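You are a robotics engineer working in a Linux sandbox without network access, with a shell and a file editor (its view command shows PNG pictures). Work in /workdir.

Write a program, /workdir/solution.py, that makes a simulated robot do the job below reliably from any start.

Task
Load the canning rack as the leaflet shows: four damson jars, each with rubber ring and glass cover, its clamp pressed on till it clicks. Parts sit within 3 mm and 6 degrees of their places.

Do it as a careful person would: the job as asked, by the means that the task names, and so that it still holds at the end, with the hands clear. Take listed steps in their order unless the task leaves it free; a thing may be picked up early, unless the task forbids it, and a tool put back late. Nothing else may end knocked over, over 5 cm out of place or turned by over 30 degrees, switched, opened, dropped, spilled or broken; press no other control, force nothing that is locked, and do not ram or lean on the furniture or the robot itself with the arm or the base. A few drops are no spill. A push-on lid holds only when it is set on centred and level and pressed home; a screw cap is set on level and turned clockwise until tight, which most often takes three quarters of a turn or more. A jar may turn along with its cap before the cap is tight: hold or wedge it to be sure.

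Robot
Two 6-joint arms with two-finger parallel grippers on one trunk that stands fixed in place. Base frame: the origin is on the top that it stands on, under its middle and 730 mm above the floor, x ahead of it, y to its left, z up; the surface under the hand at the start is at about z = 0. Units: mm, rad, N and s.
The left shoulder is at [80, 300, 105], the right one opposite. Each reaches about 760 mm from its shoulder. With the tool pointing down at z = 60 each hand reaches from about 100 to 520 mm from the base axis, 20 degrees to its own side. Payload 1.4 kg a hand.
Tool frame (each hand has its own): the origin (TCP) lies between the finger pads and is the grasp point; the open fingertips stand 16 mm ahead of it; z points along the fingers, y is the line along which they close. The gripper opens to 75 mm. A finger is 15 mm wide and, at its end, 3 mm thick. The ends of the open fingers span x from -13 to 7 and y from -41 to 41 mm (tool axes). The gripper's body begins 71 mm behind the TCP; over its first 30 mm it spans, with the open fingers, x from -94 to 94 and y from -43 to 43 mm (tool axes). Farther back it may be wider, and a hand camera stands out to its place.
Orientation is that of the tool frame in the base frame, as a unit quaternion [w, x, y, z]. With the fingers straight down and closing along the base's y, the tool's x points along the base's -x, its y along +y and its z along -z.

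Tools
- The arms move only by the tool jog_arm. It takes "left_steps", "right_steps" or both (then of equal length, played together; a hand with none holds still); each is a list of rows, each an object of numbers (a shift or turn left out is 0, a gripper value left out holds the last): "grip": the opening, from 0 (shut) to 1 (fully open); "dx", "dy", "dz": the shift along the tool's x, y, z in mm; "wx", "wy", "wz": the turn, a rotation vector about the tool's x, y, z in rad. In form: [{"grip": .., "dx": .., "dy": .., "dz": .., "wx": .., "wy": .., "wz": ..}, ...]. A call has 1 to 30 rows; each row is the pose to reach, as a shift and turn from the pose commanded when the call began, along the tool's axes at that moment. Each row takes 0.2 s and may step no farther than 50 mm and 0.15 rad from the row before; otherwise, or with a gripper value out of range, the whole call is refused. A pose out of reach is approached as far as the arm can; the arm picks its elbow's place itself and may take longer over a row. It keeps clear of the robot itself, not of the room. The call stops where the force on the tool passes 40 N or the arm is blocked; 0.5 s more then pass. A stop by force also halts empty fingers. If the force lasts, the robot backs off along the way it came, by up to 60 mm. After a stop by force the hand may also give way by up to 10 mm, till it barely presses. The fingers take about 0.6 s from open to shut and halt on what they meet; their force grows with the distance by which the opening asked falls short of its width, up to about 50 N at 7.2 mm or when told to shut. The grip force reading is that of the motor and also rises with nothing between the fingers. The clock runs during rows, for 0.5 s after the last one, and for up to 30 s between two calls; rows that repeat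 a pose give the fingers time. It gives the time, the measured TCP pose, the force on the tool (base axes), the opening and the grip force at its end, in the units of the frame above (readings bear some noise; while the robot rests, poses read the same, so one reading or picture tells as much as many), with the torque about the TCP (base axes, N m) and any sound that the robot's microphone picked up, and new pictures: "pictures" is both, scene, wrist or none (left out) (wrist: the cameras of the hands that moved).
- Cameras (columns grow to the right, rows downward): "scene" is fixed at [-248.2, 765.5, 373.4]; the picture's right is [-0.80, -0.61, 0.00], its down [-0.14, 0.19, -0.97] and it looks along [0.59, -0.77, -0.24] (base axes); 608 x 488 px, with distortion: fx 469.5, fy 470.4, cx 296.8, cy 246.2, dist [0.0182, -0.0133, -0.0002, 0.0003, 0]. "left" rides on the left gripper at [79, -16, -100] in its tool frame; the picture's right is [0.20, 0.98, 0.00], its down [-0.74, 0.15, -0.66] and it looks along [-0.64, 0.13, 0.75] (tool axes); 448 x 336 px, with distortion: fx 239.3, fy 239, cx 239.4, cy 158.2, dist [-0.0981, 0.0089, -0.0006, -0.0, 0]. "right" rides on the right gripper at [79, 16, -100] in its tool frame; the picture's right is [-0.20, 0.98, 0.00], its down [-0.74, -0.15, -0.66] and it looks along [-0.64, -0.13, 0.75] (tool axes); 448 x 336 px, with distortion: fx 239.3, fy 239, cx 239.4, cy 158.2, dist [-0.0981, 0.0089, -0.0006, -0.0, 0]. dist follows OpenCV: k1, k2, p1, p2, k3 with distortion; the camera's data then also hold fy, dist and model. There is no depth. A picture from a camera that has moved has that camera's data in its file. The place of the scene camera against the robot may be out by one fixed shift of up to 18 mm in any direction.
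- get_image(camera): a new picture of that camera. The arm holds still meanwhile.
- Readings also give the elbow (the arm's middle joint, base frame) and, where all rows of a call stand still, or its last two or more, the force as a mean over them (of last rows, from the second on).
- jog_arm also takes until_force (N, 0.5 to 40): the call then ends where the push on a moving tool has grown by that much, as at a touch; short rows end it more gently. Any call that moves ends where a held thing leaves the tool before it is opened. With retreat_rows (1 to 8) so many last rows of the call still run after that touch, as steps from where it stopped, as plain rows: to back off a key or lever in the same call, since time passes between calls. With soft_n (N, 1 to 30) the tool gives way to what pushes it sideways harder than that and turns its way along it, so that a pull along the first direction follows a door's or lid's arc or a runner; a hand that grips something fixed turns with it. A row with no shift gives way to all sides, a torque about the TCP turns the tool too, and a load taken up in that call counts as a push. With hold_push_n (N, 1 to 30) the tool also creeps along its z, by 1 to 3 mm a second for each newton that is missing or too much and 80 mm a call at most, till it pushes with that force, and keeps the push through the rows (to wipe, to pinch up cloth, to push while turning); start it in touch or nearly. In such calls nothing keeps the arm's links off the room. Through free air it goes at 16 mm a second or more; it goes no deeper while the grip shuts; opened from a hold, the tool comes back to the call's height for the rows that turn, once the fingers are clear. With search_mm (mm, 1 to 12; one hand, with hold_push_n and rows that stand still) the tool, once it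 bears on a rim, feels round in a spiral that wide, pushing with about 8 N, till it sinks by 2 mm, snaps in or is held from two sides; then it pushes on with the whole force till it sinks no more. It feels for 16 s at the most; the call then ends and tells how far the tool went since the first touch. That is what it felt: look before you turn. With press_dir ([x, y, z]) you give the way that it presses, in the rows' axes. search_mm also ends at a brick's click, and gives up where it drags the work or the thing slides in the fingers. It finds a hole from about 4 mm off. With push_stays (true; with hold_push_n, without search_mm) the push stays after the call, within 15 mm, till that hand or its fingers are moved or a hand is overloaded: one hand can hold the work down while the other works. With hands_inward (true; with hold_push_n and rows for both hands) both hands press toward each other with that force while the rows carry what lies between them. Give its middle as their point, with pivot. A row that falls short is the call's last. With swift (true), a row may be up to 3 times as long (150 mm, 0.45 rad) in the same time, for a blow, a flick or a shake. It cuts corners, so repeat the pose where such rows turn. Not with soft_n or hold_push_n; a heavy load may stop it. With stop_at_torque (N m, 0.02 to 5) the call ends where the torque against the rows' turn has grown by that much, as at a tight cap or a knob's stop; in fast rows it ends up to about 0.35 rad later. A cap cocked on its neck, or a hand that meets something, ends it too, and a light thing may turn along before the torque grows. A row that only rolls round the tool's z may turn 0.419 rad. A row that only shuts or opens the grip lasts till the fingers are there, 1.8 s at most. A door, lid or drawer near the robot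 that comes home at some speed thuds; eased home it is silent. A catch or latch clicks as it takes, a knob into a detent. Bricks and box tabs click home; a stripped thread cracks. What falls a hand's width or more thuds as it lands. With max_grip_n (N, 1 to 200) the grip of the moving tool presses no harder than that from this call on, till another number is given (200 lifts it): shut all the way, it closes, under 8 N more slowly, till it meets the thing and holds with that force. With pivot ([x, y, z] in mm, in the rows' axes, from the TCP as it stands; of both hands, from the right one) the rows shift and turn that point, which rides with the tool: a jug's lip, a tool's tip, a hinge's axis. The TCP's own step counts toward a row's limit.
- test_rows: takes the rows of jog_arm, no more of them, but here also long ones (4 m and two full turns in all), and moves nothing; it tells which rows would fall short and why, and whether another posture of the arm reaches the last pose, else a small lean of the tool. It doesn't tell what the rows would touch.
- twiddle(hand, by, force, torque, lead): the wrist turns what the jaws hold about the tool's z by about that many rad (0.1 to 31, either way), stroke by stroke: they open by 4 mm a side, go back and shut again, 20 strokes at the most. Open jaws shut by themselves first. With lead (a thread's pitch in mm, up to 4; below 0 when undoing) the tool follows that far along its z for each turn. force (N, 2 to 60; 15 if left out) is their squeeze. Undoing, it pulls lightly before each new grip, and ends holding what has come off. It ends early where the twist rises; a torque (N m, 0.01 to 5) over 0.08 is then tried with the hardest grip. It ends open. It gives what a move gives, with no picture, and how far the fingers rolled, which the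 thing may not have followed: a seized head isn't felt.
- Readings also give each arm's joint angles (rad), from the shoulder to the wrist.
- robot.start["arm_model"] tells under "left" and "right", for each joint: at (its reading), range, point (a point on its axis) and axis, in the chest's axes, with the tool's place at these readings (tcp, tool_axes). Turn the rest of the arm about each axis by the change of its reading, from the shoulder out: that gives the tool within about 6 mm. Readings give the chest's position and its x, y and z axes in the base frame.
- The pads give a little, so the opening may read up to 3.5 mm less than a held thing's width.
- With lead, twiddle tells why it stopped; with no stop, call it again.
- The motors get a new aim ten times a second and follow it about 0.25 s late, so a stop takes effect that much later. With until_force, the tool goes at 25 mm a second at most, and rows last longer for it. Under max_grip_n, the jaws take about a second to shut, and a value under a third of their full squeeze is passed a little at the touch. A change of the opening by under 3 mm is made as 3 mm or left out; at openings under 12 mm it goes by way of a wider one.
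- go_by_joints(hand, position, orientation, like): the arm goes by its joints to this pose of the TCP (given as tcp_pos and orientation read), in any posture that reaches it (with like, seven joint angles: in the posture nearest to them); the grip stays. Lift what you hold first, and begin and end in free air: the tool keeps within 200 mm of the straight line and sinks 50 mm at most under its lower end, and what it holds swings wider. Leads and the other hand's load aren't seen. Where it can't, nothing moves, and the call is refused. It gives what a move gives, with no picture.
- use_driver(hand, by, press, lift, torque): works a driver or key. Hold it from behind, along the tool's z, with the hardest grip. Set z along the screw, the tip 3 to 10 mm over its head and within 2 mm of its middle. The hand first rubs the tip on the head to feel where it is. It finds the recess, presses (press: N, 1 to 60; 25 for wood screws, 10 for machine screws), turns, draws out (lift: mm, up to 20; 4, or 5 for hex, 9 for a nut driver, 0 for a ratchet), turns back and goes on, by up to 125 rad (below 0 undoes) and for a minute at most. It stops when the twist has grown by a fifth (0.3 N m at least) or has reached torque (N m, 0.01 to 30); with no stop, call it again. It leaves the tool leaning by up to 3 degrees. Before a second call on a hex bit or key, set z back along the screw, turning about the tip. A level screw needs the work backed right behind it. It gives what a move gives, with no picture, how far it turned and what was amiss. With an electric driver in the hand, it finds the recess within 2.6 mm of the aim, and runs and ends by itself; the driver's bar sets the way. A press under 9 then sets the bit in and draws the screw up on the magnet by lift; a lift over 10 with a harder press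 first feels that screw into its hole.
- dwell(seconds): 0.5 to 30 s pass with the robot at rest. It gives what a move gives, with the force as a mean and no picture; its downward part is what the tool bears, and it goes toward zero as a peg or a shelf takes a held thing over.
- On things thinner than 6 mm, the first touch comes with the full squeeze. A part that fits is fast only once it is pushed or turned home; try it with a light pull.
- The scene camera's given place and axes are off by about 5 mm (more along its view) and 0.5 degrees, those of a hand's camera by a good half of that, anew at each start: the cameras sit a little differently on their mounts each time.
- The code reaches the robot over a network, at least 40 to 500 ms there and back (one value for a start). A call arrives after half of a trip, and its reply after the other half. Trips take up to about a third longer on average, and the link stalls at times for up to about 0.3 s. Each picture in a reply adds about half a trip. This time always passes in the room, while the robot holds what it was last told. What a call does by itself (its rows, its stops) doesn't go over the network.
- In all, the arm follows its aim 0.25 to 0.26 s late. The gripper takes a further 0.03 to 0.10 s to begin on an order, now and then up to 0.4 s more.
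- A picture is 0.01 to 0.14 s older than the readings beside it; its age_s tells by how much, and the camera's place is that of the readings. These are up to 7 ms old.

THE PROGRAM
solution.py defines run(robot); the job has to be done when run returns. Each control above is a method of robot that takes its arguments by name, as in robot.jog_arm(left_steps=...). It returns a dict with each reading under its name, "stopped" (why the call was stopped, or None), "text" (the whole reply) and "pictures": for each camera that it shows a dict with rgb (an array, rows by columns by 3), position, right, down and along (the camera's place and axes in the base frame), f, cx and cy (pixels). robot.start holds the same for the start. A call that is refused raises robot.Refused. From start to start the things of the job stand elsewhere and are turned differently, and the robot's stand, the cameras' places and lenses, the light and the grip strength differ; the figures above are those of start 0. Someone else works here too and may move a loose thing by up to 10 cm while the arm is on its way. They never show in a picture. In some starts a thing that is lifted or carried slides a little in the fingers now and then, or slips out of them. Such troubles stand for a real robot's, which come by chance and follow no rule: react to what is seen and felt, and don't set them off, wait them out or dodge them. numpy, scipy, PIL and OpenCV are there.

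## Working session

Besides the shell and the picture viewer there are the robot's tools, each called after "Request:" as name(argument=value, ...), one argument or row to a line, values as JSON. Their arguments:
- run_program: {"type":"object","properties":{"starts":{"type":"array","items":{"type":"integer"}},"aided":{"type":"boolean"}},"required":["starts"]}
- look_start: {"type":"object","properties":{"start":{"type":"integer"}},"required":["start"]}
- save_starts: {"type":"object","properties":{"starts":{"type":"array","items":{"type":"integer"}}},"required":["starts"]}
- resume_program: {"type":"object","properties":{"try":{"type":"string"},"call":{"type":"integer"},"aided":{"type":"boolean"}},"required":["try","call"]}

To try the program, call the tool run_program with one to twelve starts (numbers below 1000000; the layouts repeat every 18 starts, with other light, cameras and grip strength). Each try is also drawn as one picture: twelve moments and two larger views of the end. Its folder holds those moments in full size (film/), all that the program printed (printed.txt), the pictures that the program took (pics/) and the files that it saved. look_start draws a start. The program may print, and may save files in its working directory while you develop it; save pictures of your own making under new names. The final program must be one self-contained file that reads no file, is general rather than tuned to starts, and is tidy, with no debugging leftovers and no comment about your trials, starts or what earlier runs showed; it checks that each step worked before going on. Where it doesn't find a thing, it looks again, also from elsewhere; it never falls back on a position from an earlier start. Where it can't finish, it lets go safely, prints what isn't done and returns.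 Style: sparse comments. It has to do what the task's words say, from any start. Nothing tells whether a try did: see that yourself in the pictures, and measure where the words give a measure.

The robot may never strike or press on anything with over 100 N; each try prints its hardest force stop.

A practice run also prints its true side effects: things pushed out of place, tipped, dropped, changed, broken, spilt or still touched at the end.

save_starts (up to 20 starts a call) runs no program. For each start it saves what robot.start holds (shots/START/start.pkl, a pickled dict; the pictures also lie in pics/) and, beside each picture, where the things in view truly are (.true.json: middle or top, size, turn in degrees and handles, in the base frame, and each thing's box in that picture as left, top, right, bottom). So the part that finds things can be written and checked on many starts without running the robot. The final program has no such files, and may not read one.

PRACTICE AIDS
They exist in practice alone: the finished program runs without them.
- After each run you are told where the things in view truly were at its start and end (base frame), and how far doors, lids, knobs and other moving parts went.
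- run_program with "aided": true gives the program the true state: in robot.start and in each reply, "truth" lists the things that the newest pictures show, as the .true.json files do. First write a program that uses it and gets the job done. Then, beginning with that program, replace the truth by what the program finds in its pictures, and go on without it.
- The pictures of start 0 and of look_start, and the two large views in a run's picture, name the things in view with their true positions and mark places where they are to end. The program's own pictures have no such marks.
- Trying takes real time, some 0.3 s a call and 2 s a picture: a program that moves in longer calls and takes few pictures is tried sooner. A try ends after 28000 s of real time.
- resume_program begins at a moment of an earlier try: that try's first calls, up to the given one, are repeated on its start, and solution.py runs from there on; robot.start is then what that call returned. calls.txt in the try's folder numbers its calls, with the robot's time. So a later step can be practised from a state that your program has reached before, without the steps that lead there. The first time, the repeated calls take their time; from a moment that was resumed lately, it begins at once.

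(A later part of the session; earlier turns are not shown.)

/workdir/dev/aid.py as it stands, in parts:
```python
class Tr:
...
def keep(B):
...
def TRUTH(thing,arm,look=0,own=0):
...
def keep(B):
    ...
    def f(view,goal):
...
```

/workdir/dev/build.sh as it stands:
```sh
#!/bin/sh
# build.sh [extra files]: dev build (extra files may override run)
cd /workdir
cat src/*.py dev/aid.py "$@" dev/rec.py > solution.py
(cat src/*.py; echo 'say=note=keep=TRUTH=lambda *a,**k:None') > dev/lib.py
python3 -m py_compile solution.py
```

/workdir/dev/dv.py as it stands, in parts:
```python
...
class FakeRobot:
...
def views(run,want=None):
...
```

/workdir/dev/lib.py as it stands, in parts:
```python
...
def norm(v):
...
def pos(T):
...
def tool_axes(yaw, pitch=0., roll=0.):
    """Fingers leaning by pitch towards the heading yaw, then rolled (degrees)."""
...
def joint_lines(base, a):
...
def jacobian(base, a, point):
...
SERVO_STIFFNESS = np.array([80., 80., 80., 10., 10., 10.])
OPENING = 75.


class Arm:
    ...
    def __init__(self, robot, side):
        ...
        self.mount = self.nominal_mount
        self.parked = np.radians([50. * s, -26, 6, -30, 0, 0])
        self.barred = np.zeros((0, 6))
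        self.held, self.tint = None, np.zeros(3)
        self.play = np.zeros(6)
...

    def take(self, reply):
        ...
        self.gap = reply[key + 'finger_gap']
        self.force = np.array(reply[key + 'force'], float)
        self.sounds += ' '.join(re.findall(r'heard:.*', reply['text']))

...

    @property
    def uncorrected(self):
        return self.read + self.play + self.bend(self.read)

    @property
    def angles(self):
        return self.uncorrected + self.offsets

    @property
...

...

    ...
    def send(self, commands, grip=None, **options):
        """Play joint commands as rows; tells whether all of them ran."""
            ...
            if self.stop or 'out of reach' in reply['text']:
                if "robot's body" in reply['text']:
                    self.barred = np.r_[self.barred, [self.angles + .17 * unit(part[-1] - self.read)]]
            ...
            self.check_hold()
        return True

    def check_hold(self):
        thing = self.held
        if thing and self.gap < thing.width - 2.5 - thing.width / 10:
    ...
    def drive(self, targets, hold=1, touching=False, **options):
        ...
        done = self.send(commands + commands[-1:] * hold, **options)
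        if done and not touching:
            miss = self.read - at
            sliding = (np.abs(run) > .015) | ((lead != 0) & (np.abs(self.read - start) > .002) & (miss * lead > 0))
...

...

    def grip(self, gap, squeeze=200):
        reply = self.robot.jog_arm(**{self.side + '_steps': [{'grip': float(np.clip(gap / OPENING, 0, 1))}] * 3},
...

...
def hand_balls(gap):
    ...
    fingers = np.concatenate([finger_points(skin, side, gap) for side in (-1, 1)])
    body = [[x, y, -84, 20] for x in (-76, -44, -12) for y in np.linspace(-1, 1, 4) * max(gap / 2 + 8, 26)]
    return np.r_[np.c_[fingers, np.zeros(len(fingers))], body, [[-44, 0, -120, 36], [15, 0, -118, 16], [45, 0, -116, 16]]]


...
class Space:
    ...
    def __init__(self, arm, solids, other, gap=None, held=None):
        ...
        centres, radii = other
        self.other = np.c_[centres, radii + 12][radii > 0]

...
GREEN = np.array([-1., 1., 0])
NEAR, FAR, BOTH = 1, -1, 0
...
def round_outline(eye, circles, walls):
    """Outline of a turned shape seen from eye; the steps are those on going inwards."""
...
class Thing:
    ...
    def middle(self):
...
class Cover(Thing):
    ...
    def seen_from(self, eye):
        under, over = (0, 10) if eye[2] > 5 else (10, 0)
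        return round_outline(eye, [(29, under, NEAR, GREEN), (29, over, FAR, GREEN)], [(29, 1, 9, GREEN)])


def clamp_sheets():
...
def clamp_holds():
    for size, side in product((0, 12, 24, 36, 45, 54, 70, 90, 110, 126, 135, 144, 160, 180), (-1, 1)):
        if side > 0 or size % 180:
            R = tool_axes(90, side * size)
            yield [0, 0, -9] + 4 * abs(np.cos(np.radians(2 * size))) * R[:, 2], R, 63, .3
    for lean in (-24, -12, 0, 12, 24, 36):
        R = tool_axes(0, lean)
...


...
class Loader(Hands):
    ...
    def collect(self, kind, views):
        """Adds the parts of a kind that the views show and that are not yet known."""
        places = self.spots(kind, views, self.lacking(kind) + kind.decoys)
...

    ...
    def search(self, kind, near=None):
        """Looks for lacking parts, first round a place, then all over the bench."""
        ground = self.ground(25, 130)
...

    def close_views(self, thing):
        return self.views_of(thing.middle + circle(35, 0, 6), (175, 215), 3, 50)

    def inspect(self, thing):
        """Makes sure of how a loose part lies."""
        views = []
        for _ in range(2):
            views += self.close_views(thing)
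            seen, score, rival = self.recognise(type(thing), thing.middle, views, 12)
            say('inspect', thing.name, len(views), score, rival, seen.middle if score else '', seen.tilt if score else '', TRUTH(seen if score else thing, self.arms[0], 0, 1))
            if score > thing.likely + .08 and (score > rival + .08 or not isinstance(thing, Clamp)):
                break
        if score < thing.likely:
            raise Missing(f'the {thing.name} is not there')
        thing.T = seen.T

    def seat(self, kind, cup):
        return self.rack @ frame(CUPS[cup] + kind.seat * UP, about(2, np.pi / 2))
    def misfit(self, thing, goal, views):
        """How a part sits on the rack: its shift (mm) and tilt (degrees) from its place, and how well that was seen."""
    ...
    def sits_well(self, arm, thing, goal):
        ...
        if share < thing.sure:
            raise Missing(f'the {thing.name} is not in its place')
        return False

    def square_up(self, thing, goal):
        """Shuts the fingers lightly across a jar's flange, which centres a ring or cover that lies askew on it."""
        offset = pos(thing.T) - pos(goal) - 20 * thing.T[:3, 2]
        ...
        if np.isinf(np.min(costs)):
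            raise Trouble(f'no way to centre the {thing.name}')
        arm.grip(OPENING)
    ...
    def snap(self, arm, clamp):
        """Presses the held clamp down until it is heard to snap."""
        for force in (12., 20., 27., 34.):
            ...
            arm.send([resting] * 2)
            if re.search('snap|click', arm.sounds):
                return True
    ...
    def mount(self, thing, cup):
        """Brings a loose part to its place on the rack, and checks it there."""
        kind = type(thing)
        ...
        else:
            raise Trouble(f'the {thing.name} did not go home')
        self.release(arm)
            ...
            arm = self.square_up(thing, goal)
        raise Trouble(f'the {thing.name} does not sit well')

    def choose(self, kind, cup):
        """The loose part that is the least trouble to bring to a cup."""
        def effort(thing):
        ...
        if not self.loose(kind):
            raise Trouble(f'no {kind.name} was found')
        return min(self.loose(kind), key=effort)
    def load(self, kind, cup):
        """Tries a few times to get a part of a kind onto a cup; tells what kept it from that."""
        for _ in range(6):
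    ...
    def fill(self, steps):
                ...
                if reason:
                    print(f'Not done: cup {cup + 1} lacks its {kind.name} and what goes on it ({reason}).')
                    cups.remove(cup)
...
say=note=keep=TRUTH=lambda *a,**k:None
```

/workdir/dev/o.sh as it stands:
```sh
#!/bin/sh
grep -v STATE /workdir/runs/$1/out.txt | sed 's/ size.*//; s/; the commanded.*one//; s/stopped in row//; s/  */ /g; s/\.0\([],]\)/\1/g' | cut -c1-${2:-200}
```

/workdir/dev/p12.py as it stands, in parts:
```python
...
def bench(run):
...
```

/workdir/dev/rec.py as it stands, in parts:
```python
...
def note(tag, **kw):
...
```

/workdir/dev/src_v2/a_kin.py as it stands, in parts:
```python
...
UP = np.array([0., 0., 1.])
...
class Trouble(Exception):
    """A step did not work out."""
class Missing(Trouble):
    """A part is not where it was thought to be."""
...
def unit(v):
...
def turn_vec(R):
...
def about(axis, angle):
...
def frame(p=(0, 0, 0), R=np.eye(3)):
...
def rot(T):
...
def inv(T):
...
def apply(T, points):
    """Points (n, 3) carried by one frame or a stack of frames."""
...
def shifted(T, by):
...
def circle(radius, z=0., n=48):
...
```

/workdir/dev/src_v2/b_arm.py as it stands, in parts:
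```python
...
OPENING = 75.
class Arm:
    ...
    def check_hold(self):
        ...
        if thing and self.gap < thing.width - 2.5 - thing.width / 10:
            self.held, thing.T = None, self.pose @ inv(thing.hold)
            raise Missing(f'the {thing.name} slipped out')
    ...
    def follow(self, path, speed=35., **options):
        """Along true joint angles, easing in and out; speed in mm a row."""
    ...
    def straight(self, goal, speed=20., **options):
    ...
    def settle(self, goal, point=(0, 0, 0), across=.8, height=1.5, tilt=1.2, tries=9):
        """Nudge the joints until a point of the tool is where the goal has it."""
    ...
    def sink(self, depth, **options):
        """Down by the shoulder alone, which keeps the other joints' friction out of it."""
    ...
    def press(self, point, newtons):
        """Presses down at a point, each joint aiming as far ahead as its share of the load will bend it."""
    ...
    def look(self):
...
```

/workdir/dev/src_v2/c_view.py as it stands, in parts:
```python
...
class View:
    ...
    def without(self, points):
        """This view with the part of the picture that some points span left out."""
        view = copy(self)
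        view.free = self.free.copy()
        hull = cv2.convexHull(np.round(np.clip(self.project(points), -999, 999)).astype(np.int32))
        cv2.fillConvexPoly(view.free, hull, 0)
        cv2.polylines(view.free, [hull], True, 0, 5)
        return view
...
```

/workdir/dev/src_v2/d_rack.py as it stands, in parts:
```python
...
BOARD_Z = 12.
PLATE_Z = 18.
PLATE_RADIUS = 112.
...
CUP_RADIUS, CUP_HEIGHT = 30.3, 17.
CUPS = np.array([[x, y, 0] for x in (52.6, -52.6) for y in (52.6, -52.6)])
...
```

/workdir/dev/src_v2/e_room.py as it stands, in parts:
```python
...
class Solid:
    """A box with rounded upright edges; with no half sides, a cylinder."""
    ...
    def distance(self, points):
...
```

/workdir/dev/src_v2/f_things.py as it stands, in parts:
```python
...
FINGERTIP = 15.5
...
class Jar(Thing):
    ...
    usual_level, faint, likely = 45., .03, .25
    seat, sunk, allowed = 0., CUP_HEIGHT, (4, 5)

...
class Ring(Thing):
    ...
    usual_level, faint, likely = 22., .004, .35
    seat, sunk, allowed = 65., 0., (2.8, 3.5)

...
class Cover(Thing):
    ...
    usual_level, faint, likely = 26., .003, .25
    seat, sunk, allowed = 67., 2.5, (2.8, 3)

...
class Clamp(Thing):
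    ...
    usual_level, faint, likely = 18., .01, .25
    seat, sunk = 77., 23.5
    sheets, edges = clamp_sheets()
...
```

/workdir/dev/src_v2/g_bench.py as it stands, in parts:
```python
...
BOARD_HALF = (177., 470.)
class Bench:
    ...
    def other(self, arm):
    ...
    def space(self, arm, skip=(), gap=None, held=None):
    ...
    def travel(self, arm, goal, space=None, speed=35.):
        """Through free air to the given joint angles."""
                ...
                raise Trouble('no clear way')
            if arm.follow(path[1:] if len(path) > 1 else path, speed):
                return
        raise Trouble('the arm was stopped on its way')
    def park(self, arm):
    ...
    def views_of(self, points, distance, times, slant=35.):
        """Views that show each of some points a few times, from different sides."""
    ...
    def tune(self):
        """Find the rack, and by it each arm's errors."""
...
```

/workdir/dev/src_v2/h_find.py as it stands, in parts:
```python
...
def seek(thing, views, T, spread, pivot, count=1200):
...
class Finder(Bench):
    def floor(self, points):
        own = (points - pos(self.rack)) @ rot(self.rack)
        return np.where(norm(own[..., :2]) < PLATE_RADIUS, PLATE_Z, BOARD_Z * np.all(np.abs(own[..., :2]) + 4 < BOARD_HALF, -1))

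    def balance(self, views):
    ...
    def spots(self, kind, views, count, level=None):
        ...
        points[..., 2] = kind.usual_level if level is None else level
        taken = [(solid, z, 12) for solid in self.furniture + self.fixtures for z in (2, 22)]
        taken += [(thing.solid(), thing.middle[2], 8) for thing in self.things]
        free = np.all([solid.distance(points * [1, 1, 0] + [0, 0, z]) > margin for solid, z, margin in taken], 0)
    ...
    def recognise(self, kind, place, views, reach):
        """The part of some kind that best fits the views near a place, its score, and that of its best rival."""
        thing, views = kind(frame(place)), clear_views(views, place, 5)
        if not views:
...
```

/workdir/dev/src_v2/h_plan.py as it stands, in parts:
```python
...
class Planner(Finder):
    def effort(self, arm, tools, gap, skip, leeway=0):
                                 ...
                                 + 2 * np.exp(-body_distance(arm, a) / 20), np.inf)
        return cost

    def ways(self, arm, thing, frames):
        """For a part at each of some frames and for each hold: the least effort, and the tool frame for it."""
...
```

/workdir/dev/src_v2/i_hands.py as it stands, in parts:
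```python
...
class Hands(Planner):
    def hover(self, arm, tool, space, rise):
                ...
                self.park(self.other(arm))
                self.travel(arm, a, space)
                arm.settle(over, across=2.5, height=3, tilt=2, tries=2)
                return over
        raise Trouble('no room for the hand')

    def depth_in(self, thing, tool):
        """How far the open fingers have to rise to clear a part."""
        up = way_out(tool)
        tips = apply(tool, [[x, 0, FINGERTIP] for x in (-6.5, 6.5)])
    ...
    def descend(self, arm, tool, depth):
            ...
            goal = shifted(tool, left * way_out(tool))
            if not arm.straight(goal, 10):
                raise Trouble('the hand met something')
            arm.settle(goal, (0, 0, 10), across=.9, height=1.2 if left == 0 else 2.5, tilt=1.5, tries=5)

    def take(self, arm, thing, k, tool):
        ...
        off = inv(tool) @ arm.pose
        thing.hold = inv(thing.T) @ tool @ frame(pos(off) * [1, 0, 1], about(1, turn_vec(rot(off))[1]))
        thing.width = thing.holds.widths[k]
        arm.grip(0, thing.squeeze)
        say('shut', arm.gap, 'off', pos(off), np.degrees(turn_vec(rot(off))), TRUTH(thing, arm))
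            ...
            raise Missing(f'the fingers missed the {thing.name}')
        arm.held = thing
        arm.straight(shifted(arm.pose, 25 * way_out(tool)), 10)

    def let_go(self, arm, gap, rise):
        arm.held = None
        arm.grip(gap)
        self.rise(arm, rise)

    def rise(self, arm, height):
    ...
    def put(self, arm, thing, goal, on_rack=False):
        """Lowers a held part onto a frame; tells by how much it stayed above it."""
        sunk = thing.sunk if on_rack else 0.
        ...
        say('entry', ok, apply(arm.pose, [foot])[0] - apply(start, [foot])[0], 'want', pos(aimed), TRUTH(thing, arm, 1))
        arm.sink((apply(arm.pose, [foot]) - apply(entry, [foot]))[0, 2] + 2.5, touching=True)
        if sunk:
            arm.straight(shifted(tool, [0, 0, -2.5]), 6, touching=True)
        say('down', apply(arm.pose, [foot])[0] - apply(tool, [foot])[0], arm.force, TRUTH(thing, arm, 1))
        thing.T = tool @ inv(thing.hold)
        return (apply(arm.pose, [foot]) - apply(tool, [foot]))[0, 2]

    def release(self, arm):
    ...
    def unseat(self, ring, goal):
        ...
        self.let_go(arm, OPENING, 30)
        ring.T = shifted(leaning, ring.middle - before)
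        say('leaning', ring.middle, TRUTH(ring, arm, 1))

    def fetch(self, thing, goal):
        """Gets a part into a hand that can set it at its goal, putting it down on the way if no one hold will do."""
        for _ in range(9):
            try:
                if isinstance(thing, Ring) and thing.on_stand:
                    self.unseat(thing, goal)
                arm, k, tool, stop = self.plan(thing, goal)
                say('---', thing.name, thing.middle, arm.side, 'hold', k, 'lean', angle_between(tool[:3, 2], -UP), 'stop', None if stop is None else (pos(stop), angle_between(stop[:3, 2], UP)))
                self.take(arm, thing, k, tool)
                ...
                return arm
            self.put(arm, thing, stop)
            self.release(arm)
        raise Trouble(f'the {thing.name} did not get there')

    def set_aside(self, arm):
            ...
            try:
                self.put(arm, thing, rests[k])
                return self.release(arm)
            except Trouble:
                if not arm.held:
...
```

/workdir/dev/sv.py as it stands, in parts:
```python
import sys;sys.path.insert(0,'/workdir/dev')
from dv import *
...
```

```bash
cd /workdir && cat > dev/ed.py <<'E'
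def sub(path, *pairs):
    path='/workdir/src/'+path+'.py';s=open(path).read()
    for a,b in zip(pairs[::2],pairs[1::2]):
        assert s.count(a)==1,(path,s.count(a),a)
        s=s.replace(a,b)
    open(path,'w').write(s)
E
python3 - <<'E'
import sys;sys.path.insert(0,'/workdir/dev')
from ed import sub
sub('b_arm',
"OPENING = 75.\n","OPENING = 75.\nTOUCH = 11.\n",
"np.radians([50. * s, -26, 6, -30, 0, 0])","np.radians([60. * s, -8, -8, -30, 0, 0])",
"        self.barred = np.zeros((0, 6))\n","        self.barred, self.shunned, self.aim = np.zeros((0, 6)), [], None\n",
"        self.force = np.array(reply[key + 'force'], float)\n","        self.force, self.torque = (np.array(reply[key + name], float) for name in ('force', 'wrist_torque'))\n",
"""                if "robot's body" in reply['text']:""","""                if 'would meet' in reply['text']:""",
"        if done and not touching:\n","        if done and not touching and norm(self.force) < TOUCH:\n",
"""                return True
            if (off > tilt""","""                return True
            if norm(self.force) > TOUCH:
                break
            if (off > tilt""",
"    def grip(self, gap, squeeze=200):",'''    def ease(self):
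        """Takes the push off whatever the hand bears on."""
        for _ in range(5):
            if norm(self.force) > 8:
                _, axes, T = joint_lines(self.base, self.angles)
                load = self.force @ jacobian(self.base, self.angles, pos(T)) / 1000 + axes @ self.torque
                self.send([self.command + .7 * load / SERVO_STIFFNESS] * 2)

    def grip(self, gap, squeeze=200):''')
sub('e_room',
"""    body = [[x, y, -84, 20] for x in (-76, -44, -12) for y in np.linspace(-1, 1, 4) * max(gap / 2 + 8, 26)]
""","""    body = [[x, y, z, radius] for x, z, radius in ((-88, -62, 12), (-76, -84, 20), (-44, -84, 20), (-12, -84, 20))
            for y in np.linspace(-1, 1, 4) * max(gap / 2 + 8, 26)]
""",
"np.c_[centres, radii + 12][radii > 0]","np.c_[centres, radii + 70][radii > 0]")
sub('f_things',
"""        under, over = (0, 10) if eye[2] > 5 else (10, 0)
        return round_outline(eye, [(29, under, NEAR, GREEN), (29, over, FAR, GREEN)], [(29, 1, 9, GREEN)])""",
"""        under, over = (0, 10) if eye[2] > 5 else (10, 0)
        if self.on_rack:
            return round_outline(eye, [(29, over, FAR, GREEN)], [])
        return round_outline(eye, [(29, under, NEAR, GREEN), (29, over, FAR, GREEN)], [(29, 1, 9, GREEN)])""",
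"""    @property
    def corners(self):
        return np.r_[circle""","""    @property
    def on_rack(self):
        \"\"\"Whether it lies on one of the rack's jars.\"\"\"
        return self.hold is None and self.middle[2] > 75

    @property
    def corners(self):
        return np.r_[circle""",
"""    for size, side in product((0, 12, 24, 36, 45, 54, 70, 90, 110, 126, 135, 144, 160, 180), (-1, 1)):
        if side > 0 or size % 180:
            R = tool_axes(90, side * size)
            yield [0, 0, -9] + 4 * abs(np.cos(np.radians(2 * size))) * R[:, 2], R, 63, .3
""","""    for size, side in product((0, 12, 24, 36, 54, 70, 90, 110, 126, 132, 138, 144, 160, 180), (-1, 1)):
        if side > 0 or size % 180:
            R = tool_axes(90, side * size)
            yield [0, 0, -9] + 4 * abs(np.cos(np.radians(2 * size))) * R[:, 2], R, 63, .3
    for size, side in product((38, 42, 46, 52), (-1, 1)):
        yield [0, 0, -4.5], tool_axes(90, side * size), 63, .5
""")
E
sh dev/build.sh; cat > dev/p23.py <<'E'
import sys;sys.path.insert(0,'/workdir/dev')
from sv import *
import lib
for run in sys.argv[2:]:
    R,N=load(run);B=Loader(FakeRobot(R[0][2]));st=pickle.loads([k['data'] for n,t,k in N if t=='state'][0]);B.rack=st['rack']
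    K={'cover':Cover,'ring':Ring}[sys.argv[1]];G={}
    for n,t,kw in N:
        if t=='fit' and kw['kind']==K.name and kw['T'][2,3]>75: G.setdefault(n,[]).append(kw)
    out=[]
    for n,F in G.items():
        if len(F)<2: continue
        V=views(run,{f['n'] for f in F});goal=min((B.seat(K,c) for c in range(4)),key=lambda g:norm(pos(g)-pos(F[0]['T'])))
        th=K(goal);sh,tl,share=B.misfit(th,goal,V)
        tr=max([t for t in V[0].truth if KN.get(t['name']) is K and norm(np.array(t['centre'])-pos(goal))<30],key=lambda t:t['centre'][2],default=None)
        out.append(f"{n}:{np.round(sh,1)} t{tl:.0f} s{share:.2f} "+(f"T{tr['centre'][2]:.0f}/{tr['tilt']}" if tr else 'none'))
    print(run,' | '.join(out).replace('  ',' ').replace('[ ','['))
E
python3 dev/p23.py cover 030_start2 030_start4 030_start7 030_start13
```

```text
030_start2 820:[-0.2 -0.1 -0.8] t2 s0.82 T90/0 | 840:[-0.3 0.1 -0.3] t2 s0.70 T90/0 | 869:[-0.2 -0. -0.8] t1 s0.84 T90/0 | 926:[-0.  0.5 -0.9] t1 s0.84 T90/0 | 950:[-0.2 0.7 -0.4] t1 s0.80 T90/0 | 972:[-1.5 -0.1 -0.6] t2 s0.54 T90/0 | 1023:[-2.1 0.4 -0.7] t1 s0.71 T90/0 | 1048:[-1.  1.3 -0.7] t0 s0.79 T90/0 | 1196:[2. 0.4 7.2] t7 s0.74 T101/0 | 1223:[-0.7 -1.1 7.7] t5 s0.85 T101/0 | 1249:[2.3 -1.6 5.6] t10 s0.56 T101/0 | 1312:[0.4 1.9 4. ] t8 s0.39 T101/0 | 1334:[-1. -0.5 6.6] t6 s0.91 T101/0 | 1360:[-1.7 -0.5 7.9] t5 s0.84 T101/0
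030_start4 885:[-0.5 0.2 -0.8] t1 s0.70 T90/0 | 903:[-1.3 -0.3 -0.8] t0 s0.69 T90/0 | 927:[-0.5 0.6 0.1] t3 s0.63 T90/0 | 1054:[-0.1 0.3 -0.7] t1 s0.74 T90/0
030_start7 859:[1.3 0.1 -1. ] t1 s0.76 T90/0 | 886:[-1.6 0.5 -1.1] t1 s0.67 T90/0 | 919:[0.5 1. -1. ] t1 s0.68 T90/0 | 1065:[0.9 0.5 6.6] t8 s0.79 T101/0 | 1093:[1.6 0.9 5.9] t7 s0.66 T101/0 | 1111:[1. 0.9 6.3] t5 s0.64 T101/0 | 1175:[-1.8 2.5 -0.7] t2 s0.19 none | 1341:[-0.9 0.1 -1.1] t5 s0.24 none | 1481:[-3.4 0.4 -1.3] t4 s0.28 none | 1792:[0.6 0.2 -0.4] t2 s0.68 T90/0
030_start13 541:[-0.2 0.3 -0.6] t2 s0.78 T90/0 | 568:[-0.5 -0.1 -0.8] t0 s0.85 T90/0 | 592:[-0.1 -0.5 -0.5] t1 s0.66 T90/0 | 846:[0.2 -0.9 -0.5] t0 s0.82 T90/0
```

```bash
cd /workdir && cat > src/j_job.py <<'E'


# ------------------------------------------------------------------ the job

STEPS = (Jar, Ring, Cover, Clamp)


class Loader(Hands):
    def loose(self, kind):
        return [thing for thing in self.things if isinstance(thing, kind) and thing.cup is None]

    def lacking(self, kind):
        return len(CUPS) - sum(isinstance(thing, kind) for thing in self.things)

    def collect(self, kind, views, confirm=True):
        """Adds the parts of a kind that the views show and that are not yet known."""
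        views = [self.unobstructed(view) for view in views]
        places = self.spots(kind, views, self.lacking(kind) + kind.decoys)
        found = [self.recognise(kind, place, views, kind.reach) for place in places]
        for thing, score, _ in sorted(found, key=lambda f: -f[1]):
            if score > kind.likely - .08: say('found', thing.name, score, thing.middle, thing.tilt)
            if self.lacking(kind) and all(norm(thing.middle - other.middle) > 34 for other in self.things):
                if score > kind.likely - .07 and self.inspect(thing) if confirm else score > kind.likely:
                    self.things.append(thing)
                    self.note_stand(thing)

    def note_stand(self, thing):
        foot = thing.middle * [1, 1, 0]
        if all(fixture.distance(foot + 20 * UP) > 15 for fixture in self.fixtures):
            if isinstance(thing, Ring) and thing.on_stand:
                self.fixtures.append(Solid(frame(foot), BOARD_Z, 29.5, 33))
            elif isinstance(thing, Cover) and thing.level and 20 < thing.T[2, 3] < 26:
                self.fixtures.append(Solid(frame(foot), BOARD_Z, 26, 19))

    def survey(self):
        views = self.tune() + self.views_of(self.ground(30, 110), (250, 320), 3)
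        self.balance(views)
        for kind in STEPS:
            self.collect(kind, views, confirm=False)
        self.search(Jar)

    def search(self, kind, near=None):
        """Looks for lacking parts, first round a place, then all over the bench."""
        ground = self.ground(25, 130)
        areas = [ground[::2], ground] if near is None else [ground[norm((ground - near)[:, :2]) < 135], ground]
        for points in areas:
            self.unknown_height = 85. * bool(self.lacking(Jar))
            if self.lacking(kind) and len(points):
                self.collect(kind, self.views_of(points, (225, 290), 3))
        self.unknown_height = 0.

    def seat(self, kind, cup):
        return self.rack @ frame(CUPS[cup] + kind.seat * UP, about(2, np.pi / 2))

    def sits_well(self, thing, goal):
        """Measures from several sides how a part sits on the rack."""
        thing.T = goal
        for _ in range(2):
            views = [view.shifted(pos(goal) - pos(self.as_seen(view, goal))) for view in self.close_views(thing)]
            T, share = seek(thing, views, goal, [4, 4, 2, 6, 6, 4 * isinstance(thing, Clamp)], pos(goal))
            if share > thing.plain:
                break
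        for view in views: note('fit', n=view.n, kind=thing.name, T=T)
        thing.T, shift = T, pos(T) - pos(goal)
        say('check', thing.name, shift, thing.tilt, share, TRUTH(thing, self.arms[0], 0, 1))
        if share < thing.plain:
            thing.T = goal
            raise Missing(f'the {thing.name} is not in its place')
        return np.all(np.array([norm(shift[:2]), shift[2], thing.tilt]) < thing.allowed)

    def square_up(self, thing, goal):
        """Shuts the fingers lightly across a jar's flange, which centres a ring or cover that lies askew on it."""
        offset = pos(thing.T) - pos(goal) - 20 * thing.T[:3, 2]
        middle = pos(goal) + (Ring.seat - thing.seat) * UP
        axes = np.array([tool_axes(*a) for a in product(range(0, 360, 15), (0, 12, 24, 34), (0,))])
        tools = frame(middle - (FINGERTIP - 7) * axes[..., 2], axes)
        aside = 1 - np.abs(axes[:, :2, 1] @ unit(offset[:2]))
        under = [other for other in self.things if norm((other.middle - middle)[:2]) < 15]
        costs = [self.effort(arm, tools, OPENING, under) + 8 * aside for arm in self.arms]
        side, k = np.unravel_index(np.argmin(costs), np.shape(costs))
        arm, tool = self.arms[side], tools[k]
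        if np.isinf(np.min(costs)):
            raise Trouble(f'no way to centre the {thing.name}')
        arm.grip(OPENING)
        self.hover(arm, tool, self.space(arm), 40)
        self.descend(arm, self.as_seen(arm.look(), tool), 20)
        arm.grip(54, 8)
        self.let_go(arm, OPENING, 40)

    def snap(self, arm, clamp):
        """Presses the held clamp down until it is heard to snap."""
        for force in (12., 20., 27., 34.):
            resting, arm.sounds = arm.read.copy(), ''
            arm.press(pos(clamp.T), force * np.array([.3, .55, .8, 1, 1, 1]))
            say('press', force, arm.force, arm.stop, arm.sounds, TRUTH(clamp, arm, 1))
            arm.send([resting] * 2)
            if re.search('snap|click', arm.sounds):
                return True
        return False

    def mount(self, thing, cup):
        """Brings a loose part to its place on the rack, and checks it there."""
        kind = type(thing)
        goal = self.seat(kind, cup)
        aim = shifted(goal, 9 * UP * (kind is Ring))
        arm = self.fetch(thing, aim)
        for _ in range(3):
            if self.put(arm, thing, aim, on_rack=True) and (kind is not Clamp or self.snap(arm, thing)):
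                break
            arm.ease()
            self.rise(arm, thing.sunk + 12)
        else:
            raise Trouble(f'the {thing.name} did not go home')
        self.release(arm)
        for _ in range(4):
            well = self.sits_well(thing, goal)
            if well or kind is Clamp:
                if not well:
                    print(f'The clamp of cup {cup + 1} has snapped on, but seems to sit askew.')
                thing.T, thing.cup = goal, cup
                return
            if kind is Jar or norm(pos(thing.T) - pos(goal)) > 9:
                break
            self.square_up(thing, goal)
        raise Trouble(f'the {thing.name} does not sit well')

    def choose(self, kind, cup):
        """The loose part that is the least trouble to bring to a cup."""
        def effort(thing):
            if norm((thing.middle - pos(self.seat(kind, cup)))[:2]) < 45:
                return -1
            first, last, _ = self.ends(thing, self.seat(kind, cup))
            return 5 * thing.failures + min((first + last).min(), first.min() + 6, 19)

        if not self.loose(kind):
            self.search(kind)
        if not self.loose(kind):
            raise Trouble(f'no {kind.name} was found')
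        return min(self.loose(kind), key=effort)

    def load(self, kind, cup):
        """Tries a few times to get a part of a kind onto a cup; tells what kept it from that."""
        reason = None
        for _ in range(8):
            thing = None
            try:
                thing = self.choose(kind, cup)
                if self.relocate(thing):
                    self.mount(thing, cup)
                    return None
                reason = f'the {kind.name} kept going missing'
            except Trouble as trouble:
                reason = trouble
                say('TROUBLE', repr(trouble))
                if thing is None:
                    break
                thing.failures += 1
                self.free_hands()
                self.relocate(thing)
        return reason

    def relocate(self, thing):
        """Makes sure of how a loose part lies, and searches for it if it is gone."""
        if self.inspect(thing):
            return True
        say('GONE', thing.name, thing.middle)
        self.things.remove(thing)
        self.search(type(thing), thing.middle)
        return False

    def free_hands(self):
        for arm in self.arms:
            if arm.aim is not None:
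                arm.shunned.append(arm.aim)
            try:
                arm.ease()
                if arm.held:
                    self.set_aside(arm)
                elif arm.aim is not None:
                    self.rise(arm, 25)
            except Trouble as trouble:
                say('TROUBLE2', repr(trouble))
            self.let_go(arm, OPENING, 0)

    def work(self):
        self.survey()
        keep(self)
        self.fill(STEPS)

    def fill(self, steps):
        cups = list(range(len(CUPS)))
        for kind in steps:
            for cup in list(cups):
                if any(isinstance(t, kind) and t.cup == cup for t in self.things): continue
                reason = self.load(kind, cup)
                if reason:
                    print(f'Not done: cup {cup + 1} lacks its {kind.name} and what goes on it ({reason}).')
                    cups.remove(cup)
                keep(self)

    def withdraw(self):
        self.free_hands()
        for arm in sorted(self.arms, key=lambda arm: -norm(arm.angles - arm.parked)):
            try:
                self.park(arm)
            except Trouble:
                self.rise(arm, 100)
E
python3 - <<'E'
import sys;sys.path.insert(0,'/workdir/dev')
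from ed import sub
sub('f_things',
"seat, sunk, allowed = 0., CUP_HEIGHT, (4, 5)","seat, sunk, standoff, plain, allowed = 0., CUP_HEIGHT, 6., .3, (3.5, 2, 4)",
"seat, sunk, allowed = 65., 0., (2.8, 3.5)","seat, sunk, standoff, plain, allowed = 65., 0., 4., .4, (3.3, 1.2, 3)",
"seat, sunk, allowed = 67., 2.5, (2.8, 3)","seat, sunk, standoff, plain, allowed = 67., 2.5, 5.5, .42, (3.3, 1, 4)",
"seat, sunk = 77., 23.5","seat, sunk, standoff, plain, allowed = 77., 23.5, 9., .3, (4.5, 3, 7)",
"[(29, over, FAR, GREEN)], [])","[(29, 9.3, FAR, GREEN)], [])")
sub('h_find',
"""        return np.where(norm(own[..., :2]) < PLATE_RADIUS, PLATE_Z, BOARD_Z * np.all(np.abs(own[..., :2]) + 4 < BOARD_HALF, -1))
""","""        level = BOARD_Z * np.all(np.abs(own[..., :2]) + 4 < BOARD_HALF, -1)
        level = np.where(norm(own[..., :2]) < PLATE_RADIUS, PLATE_Z, level)
        for thing in self.things:
            if thing.cup is not None:
                top = thing.T[2, 3] + (Ring.seat if isinstance(thing, Jar) else thing.high)
                level = np.maximum(level, top * (norm((points - thing.middle)[..., :2]) < thing.radius))
        return level

    def unobstructed(self, view, sought=None):
        \"\"\"A view without the known parts, other than a sought one and those that it may lie on.\"\"\"
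        for thing in self.things:
            if sought is None or (thing is not sought and norm((thing.middle - sought.middle)[:2]) > 55):
                view = view.without(apply(thing.T, thing.corners))
        return view
""",
"""        taken = [(solid, z, 12) for solid in self.furniture + self.fixtures for z in (2, 22)]
""","""        fixed = self.furniture + self.fixtures * (kind is Clamp)
        taken = [(solid, z, 12) for solid in fixed for z in (2, 22)]
""",
"""        thing, views = kind(frame(place)), clear_views(views, place, 5)""","""        thing, views = kind(frame(place)), clear_views(views, place, 6)""",
)
open('/workdir/src/h_find.py','a').write('''
    def close_views(self, thing):
        return self.views_of(thing.middle + circle(35, 0, 6), (175, 215), 3, 50)

    def inspect(self, thing):
        """Finds from close by how a part lies; tells whether it is there."""
        views, place = [], thing.middle
        for _ in range(2):
            views += [self.unobstructed(view, thing) for view in self.close_views(thing)]
            seen, score, rival = self.recognise(type(thing), place, views, 21)
            say('inspect', thing.name, len(views), score, rival, seen.middle, seen.tilt, TRUTH(seen, self.arms[0], 0, 1))
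            if score > thing.likely + .08 and (score > rival + .08 or not isinstance(thing, Clamp)):
                break
        if score > thing.likely:
            thing.T = seen.T
        return score > thing.likely
''')
sub('c_view',
"""        view.free = self.free.copy()
        hull""","""        view.free = self.free.copy()
        if np.min((points - pos(self.camera)) @ self.camera[:3, 2]) < 30:
            return view
        hull""")
sub('g_bench',
"""            if arm.follow(path[1:] if len(path) > 1 else path, speed):
""","""            arm.aim = None
            if arm.follow(path[1:] if len(path) > 1 else path, speed):
""")
sub('h_plan',
"""        return cost

    def ways""","""        for tool in arm.shunned:
            cost += 3 * ((norm(pos(tools) - pos(tool)) < 25) & (np.sum(rot(tools) * rot(tool), (-1, -2)) > 2.9))
        return cost

    def ways""")
sub('i_hands',
"""                self.travel(arm, a, space)
                arm.settle(over, across=2.5, height=3, tilt=2, tries=2)
                return over
""","""                try:
                    self.travel(arm, a, space)
                finally:
                    arm.aim = tool
                arm.settle(over, across=2.5, height=3, tilt=2, tries=2)
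                return over
        arm.shunned.append(tool)
""",
"""            if not arm.straight(goal, 10):
                raise Trouble('the hand met something')
            arm.settle(goal, (0, 0, 10), across=.9, height=1.2 if left == 0 else 2.5, tilt=1.5, tries=5)
""","""            free = arm.straight(goal, 10)
            if free:
                arm.settle(goal, (0, 0, 10), across=.9, height=1.2 if left == 0 else 2.5, tilt=1.5, tries=6)
            if not free or (norm(arm.force) > TOUCH and norm(pos(goal) - pos(arm.pose)) > 2.5):
                say('blocked', left, pos(goal) - pos(arm.pose), arm.force, arm.torque)
                raise Trouble('the hand met something')
        arm.ease()
""",
"""        arm.held = None
        arm.grip(gap)
        self.rise(arm, rise)
""","""        arm.ease()
        if arm.held:
            arm.held.hold = arm.held = None
        if abs(arm.gap - gap) > 1:
            arm.grip(gap)
        if rise:
            self.rise(arm, rise)
""",
'''"""Lowers a held part onto a frame; tells by how much it stayed above it."""''','''"""Lowers a held part onto a frame; tells whether it got down."""''',
"""        arm.sink((apply(arm.pose, [foot]) - apply(entry, [foot]))[0, 2] + 2.5, touching=True)
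        if sunk:
""","""        if norm(arm.force) < TOUCH:
            arm.sink((apply(arm.pose, [foot]) - apply(entry, [foot]))[0, 2] + 2.5, touching=True)
        if sunk and norm(arm.force) < TOUCH:
""",
"""        return (apply(arm.pose, [foot]) - apply(tool, [foot]))[0, 2]
""","""        return (apply(arm.pose, [foot]) - apply(tool, [foot]))[0, 2] < (thing.standoff if on_rack else 6)
""",
"""        ring.T = shifted(leaning, ring.middle - before)
        say('leaning', ring.middle, TRUTH(ring, arm, 1))
""","""        ring.T = shifted(leaning, ring.middle - before)
        if not self.inspect(ring):
            raise Missing('the ring is not there')
""",
"""                    self.unseat(thing, goal)
""","""                    self.unseat(thing, goal)
                    continue
""",
"""            self.put(arm, thing, stop)
            self.release(arm)
        raise""","""            if not self.put(arm, thing, stop):
                self.fixtures.append(Solid(frame(pos(stop) * [1, 1, 0]), 0, 35, 25))
                raise Trouble(f'something is in the way of the {thing.name}')
            self.release(arm)
        raise""",
"        for _ in range(9):\n            try:","        for _ in range(12):\n            try:",
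"""                self.put(arm, thing, rests[k])
                return self.release(arm)
""","""                if self.put(arm, thing, rests[k]):
                    return self.release(arm)
                arm.ease()
                self.rise(arm, 30)
""",
"""        thing.hold = inv(thing.T) @ tool @ frame(pos(off) * [1, 0, 1], about(1, turn_vec(rot(off))[1]))
        thing.width = thing.holds.widths[k]
""","""        thing.width = thing.holds.widths[k]
""",
"""        arm.held = thing
""","""        thing.hold = inv(thing.T) @ tool @ frame(pos(off) * [1, 0, 1], about(1, turn_vec(rot(off))[1]))
        arm.held = thing
""")
sub('b_arm',"self.held, thing.T = None, self.pose @ inv(thing.hold)","thing.T = self.pose @ inv(thing.hold)\n            self.held = thing.hold = None")
E
sh dev/build.sh; grep -h ' down ' runs/030_*/out.txt | awk '{print}' | sed 's/.*down \[\([^]]*\)\].*TRUE \[[^,]*, [^,]*, \([0-9]*\).*/\2 \1/' | awk '{a[$1]=a[$1]" "sprintf("%.1f",$4)} END{for(k in a) print k":"a[k]}' | sort -n | cut -c1-150; dev/o.sh 030_start7 150 | grep -B3 -A8 'slipped'
```

```text
19: 0.2 0.4 0.4 0.3 -0.1 -0.3
20: 2.3 1.6 1.0 -0.1
21: 0.3
22: 2.5
29: 0.5 1.5 1.7 1.8 0.8 2.9 1.8 3.0 0.2 2.3 0.6 2.4 1.1 1.7 -0.0 0.2
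30: 2.3 -0.1 1.0
31: 3.2 3.4
32: 4.1 3.9 1.9
33: 9.1
34: 0.8 2.8
42: 5.7
48: 4.9
53: 0.6 -0.6 0.3 3.0 0.5 0.1
54: 2.3 0.7 0.1 2.2 2.0 0.5
55: 0.6 1.4
56: 3.1
57: 2.8
70: 16.7
88: -1.5
89: 1.6
90: -0.0 0.1 -1.4 2.4 1.7 -0.7 -0.6 2.2 1.9 -1.4 -0.6 3.5 2.5 1.6 0.2 -0.3 2.6
91: -0.6 0.6 -1.3 1.2 -1.3 0.9 0.1
92: -1.7
93: 0.1 0.9 1.1
94: 1.9 1.3 2.3
95: 2.2 3.2 1.5 4.6
96: 2.6 2.3 2.2
97: 4.9
98: 6.7
99: 12.3 12.8 12.8 11.6 12.3 11.8 12.1 12.0 12.0 12.0 12.4 12.2 12.7 12.5 12.6 12.2 11.5 12.6 12.2 12.7 13.0 11.9 12.4 12.4 11.5 12.3 12.5 10.6 11.0 1
101: 8.1 8.7 6.5 7.5
102: 8.2 8.9
[244] locate jar 0.57 moved [-0.08 -0.13 -0.08] to [494.31 285.8 11.95]
[252] shut 56.6 off [ 0.54 -0.18 0.04] [0.18 0.37 0.4 ] TRUE [494, 285, 47] t0 y-146.0
[256] in hand 0.31 [-0.42 -0.01 0.19] [ 0.02 -3.87 0. ] gap 54.4 at [ 323.51 -147.61 89.81] TRUE [320, -144, 72] t2 y148.0
[258] TROUBLE Missing('the jar slipped out')
[275] found jar 0.49 [ 323.73 -150.57 53.04] 0.01
[283] inspect jar 3 0.54 0.2 [ 324.03 -150.98 53.1 ] 0.01 TRUE [324, -151, 53] t0 y134.0
[283] --- jar [ 324.03 -150.98 53.1 ] right hold 1 lean 10.0 stop None
[288] locate jar 0.52 moved [-0.03 0.15 0.02] to [ 324. -150.83 18.12]
[298] shut 57.0 off [-0.35 -0.3 -0.02] [ 0.22 -0.24 0.26] TRUE [324, -151, 53] t0 y134.0
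[301] in hand 0.36 [-0.7 -0.03 1.22] [-0.06 3.24 -0. ] gap 57.0 at [ 324.2 -152.63 90.94] TRUE [321, -154, 89] t1 y134.0
[309] entry True [ 0.22 0.26 -1.03] want [ 325.19 -151.44 19.12] TRUE [324, -152, 74] t3 y134.0
[312] down [2.96 0.83 0.53] [-0.1 -0.5 3.3] TRUE [326, -151, 54] t3 y134.0
```

```bash
cd /workdir && python3 - <<'E'
import sys;sys.path.insert(0,'/workdir/dev')
from ed import sub
sub('i_hands',
"(thing.standoff if on_rack else 6)","(thing.standoff if on_rack else 7.5)",
"""    T, share = seek(thing, [view], view.tool @ inv(thing.hold), np.kron(np.eye(2), rot(view.tool)) * thing.slack,
                    apply(view.tool, [[0, 0, 10]])[0])
    return inv(T) @ view.tool, share
""","""    start, pivot, axes = view.tool @ inv(thing.hold), apply(view.tool, [[0, 0, 10]])[0], np.kron(np.eye(2), rot(view.tool))
    firm, slid = (seek(thing, [view], start, axes * slack, pivot) for slack in (thing.slack, np.maximum(thing.slack, SLIDE)))
    T, share = slid if slid[1] > firm[1] + .14 else firm
    if slid[1] > firm[1] + .14: say('SLID', firm[1], slid[1])
    return inv(T) @ view.tool, share
""",
"def in_hand(thing, view):","SLIDE = (6, 0, 7, 0, 12, 0)\n\n\ndef in_hand(thing, view):")
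E
sh dev/build.sh; cat > dev/sum.sh <<'E'
#!/bin/sh
# sum.sh runprefix : troubles of each start
cd /workdir; for d in runs/$1_start*; do echo "== ${d#runs/} $(tail -1 $d/out.txt)"; grep -E 'TROUBLE|GONE|SLID|blocked|Error' $d/out.txt | sed "s/TROUBLE //; s/Trouble(//; s/Missing(//; s/[')]//g; s/  */ /g; s/the //g" | cut -c1-${2:-70} | head -${3:-14} | tr '\n' ';'; echo; done
E
chmod +x dev/sum.sh
```

```text
(no output)
```

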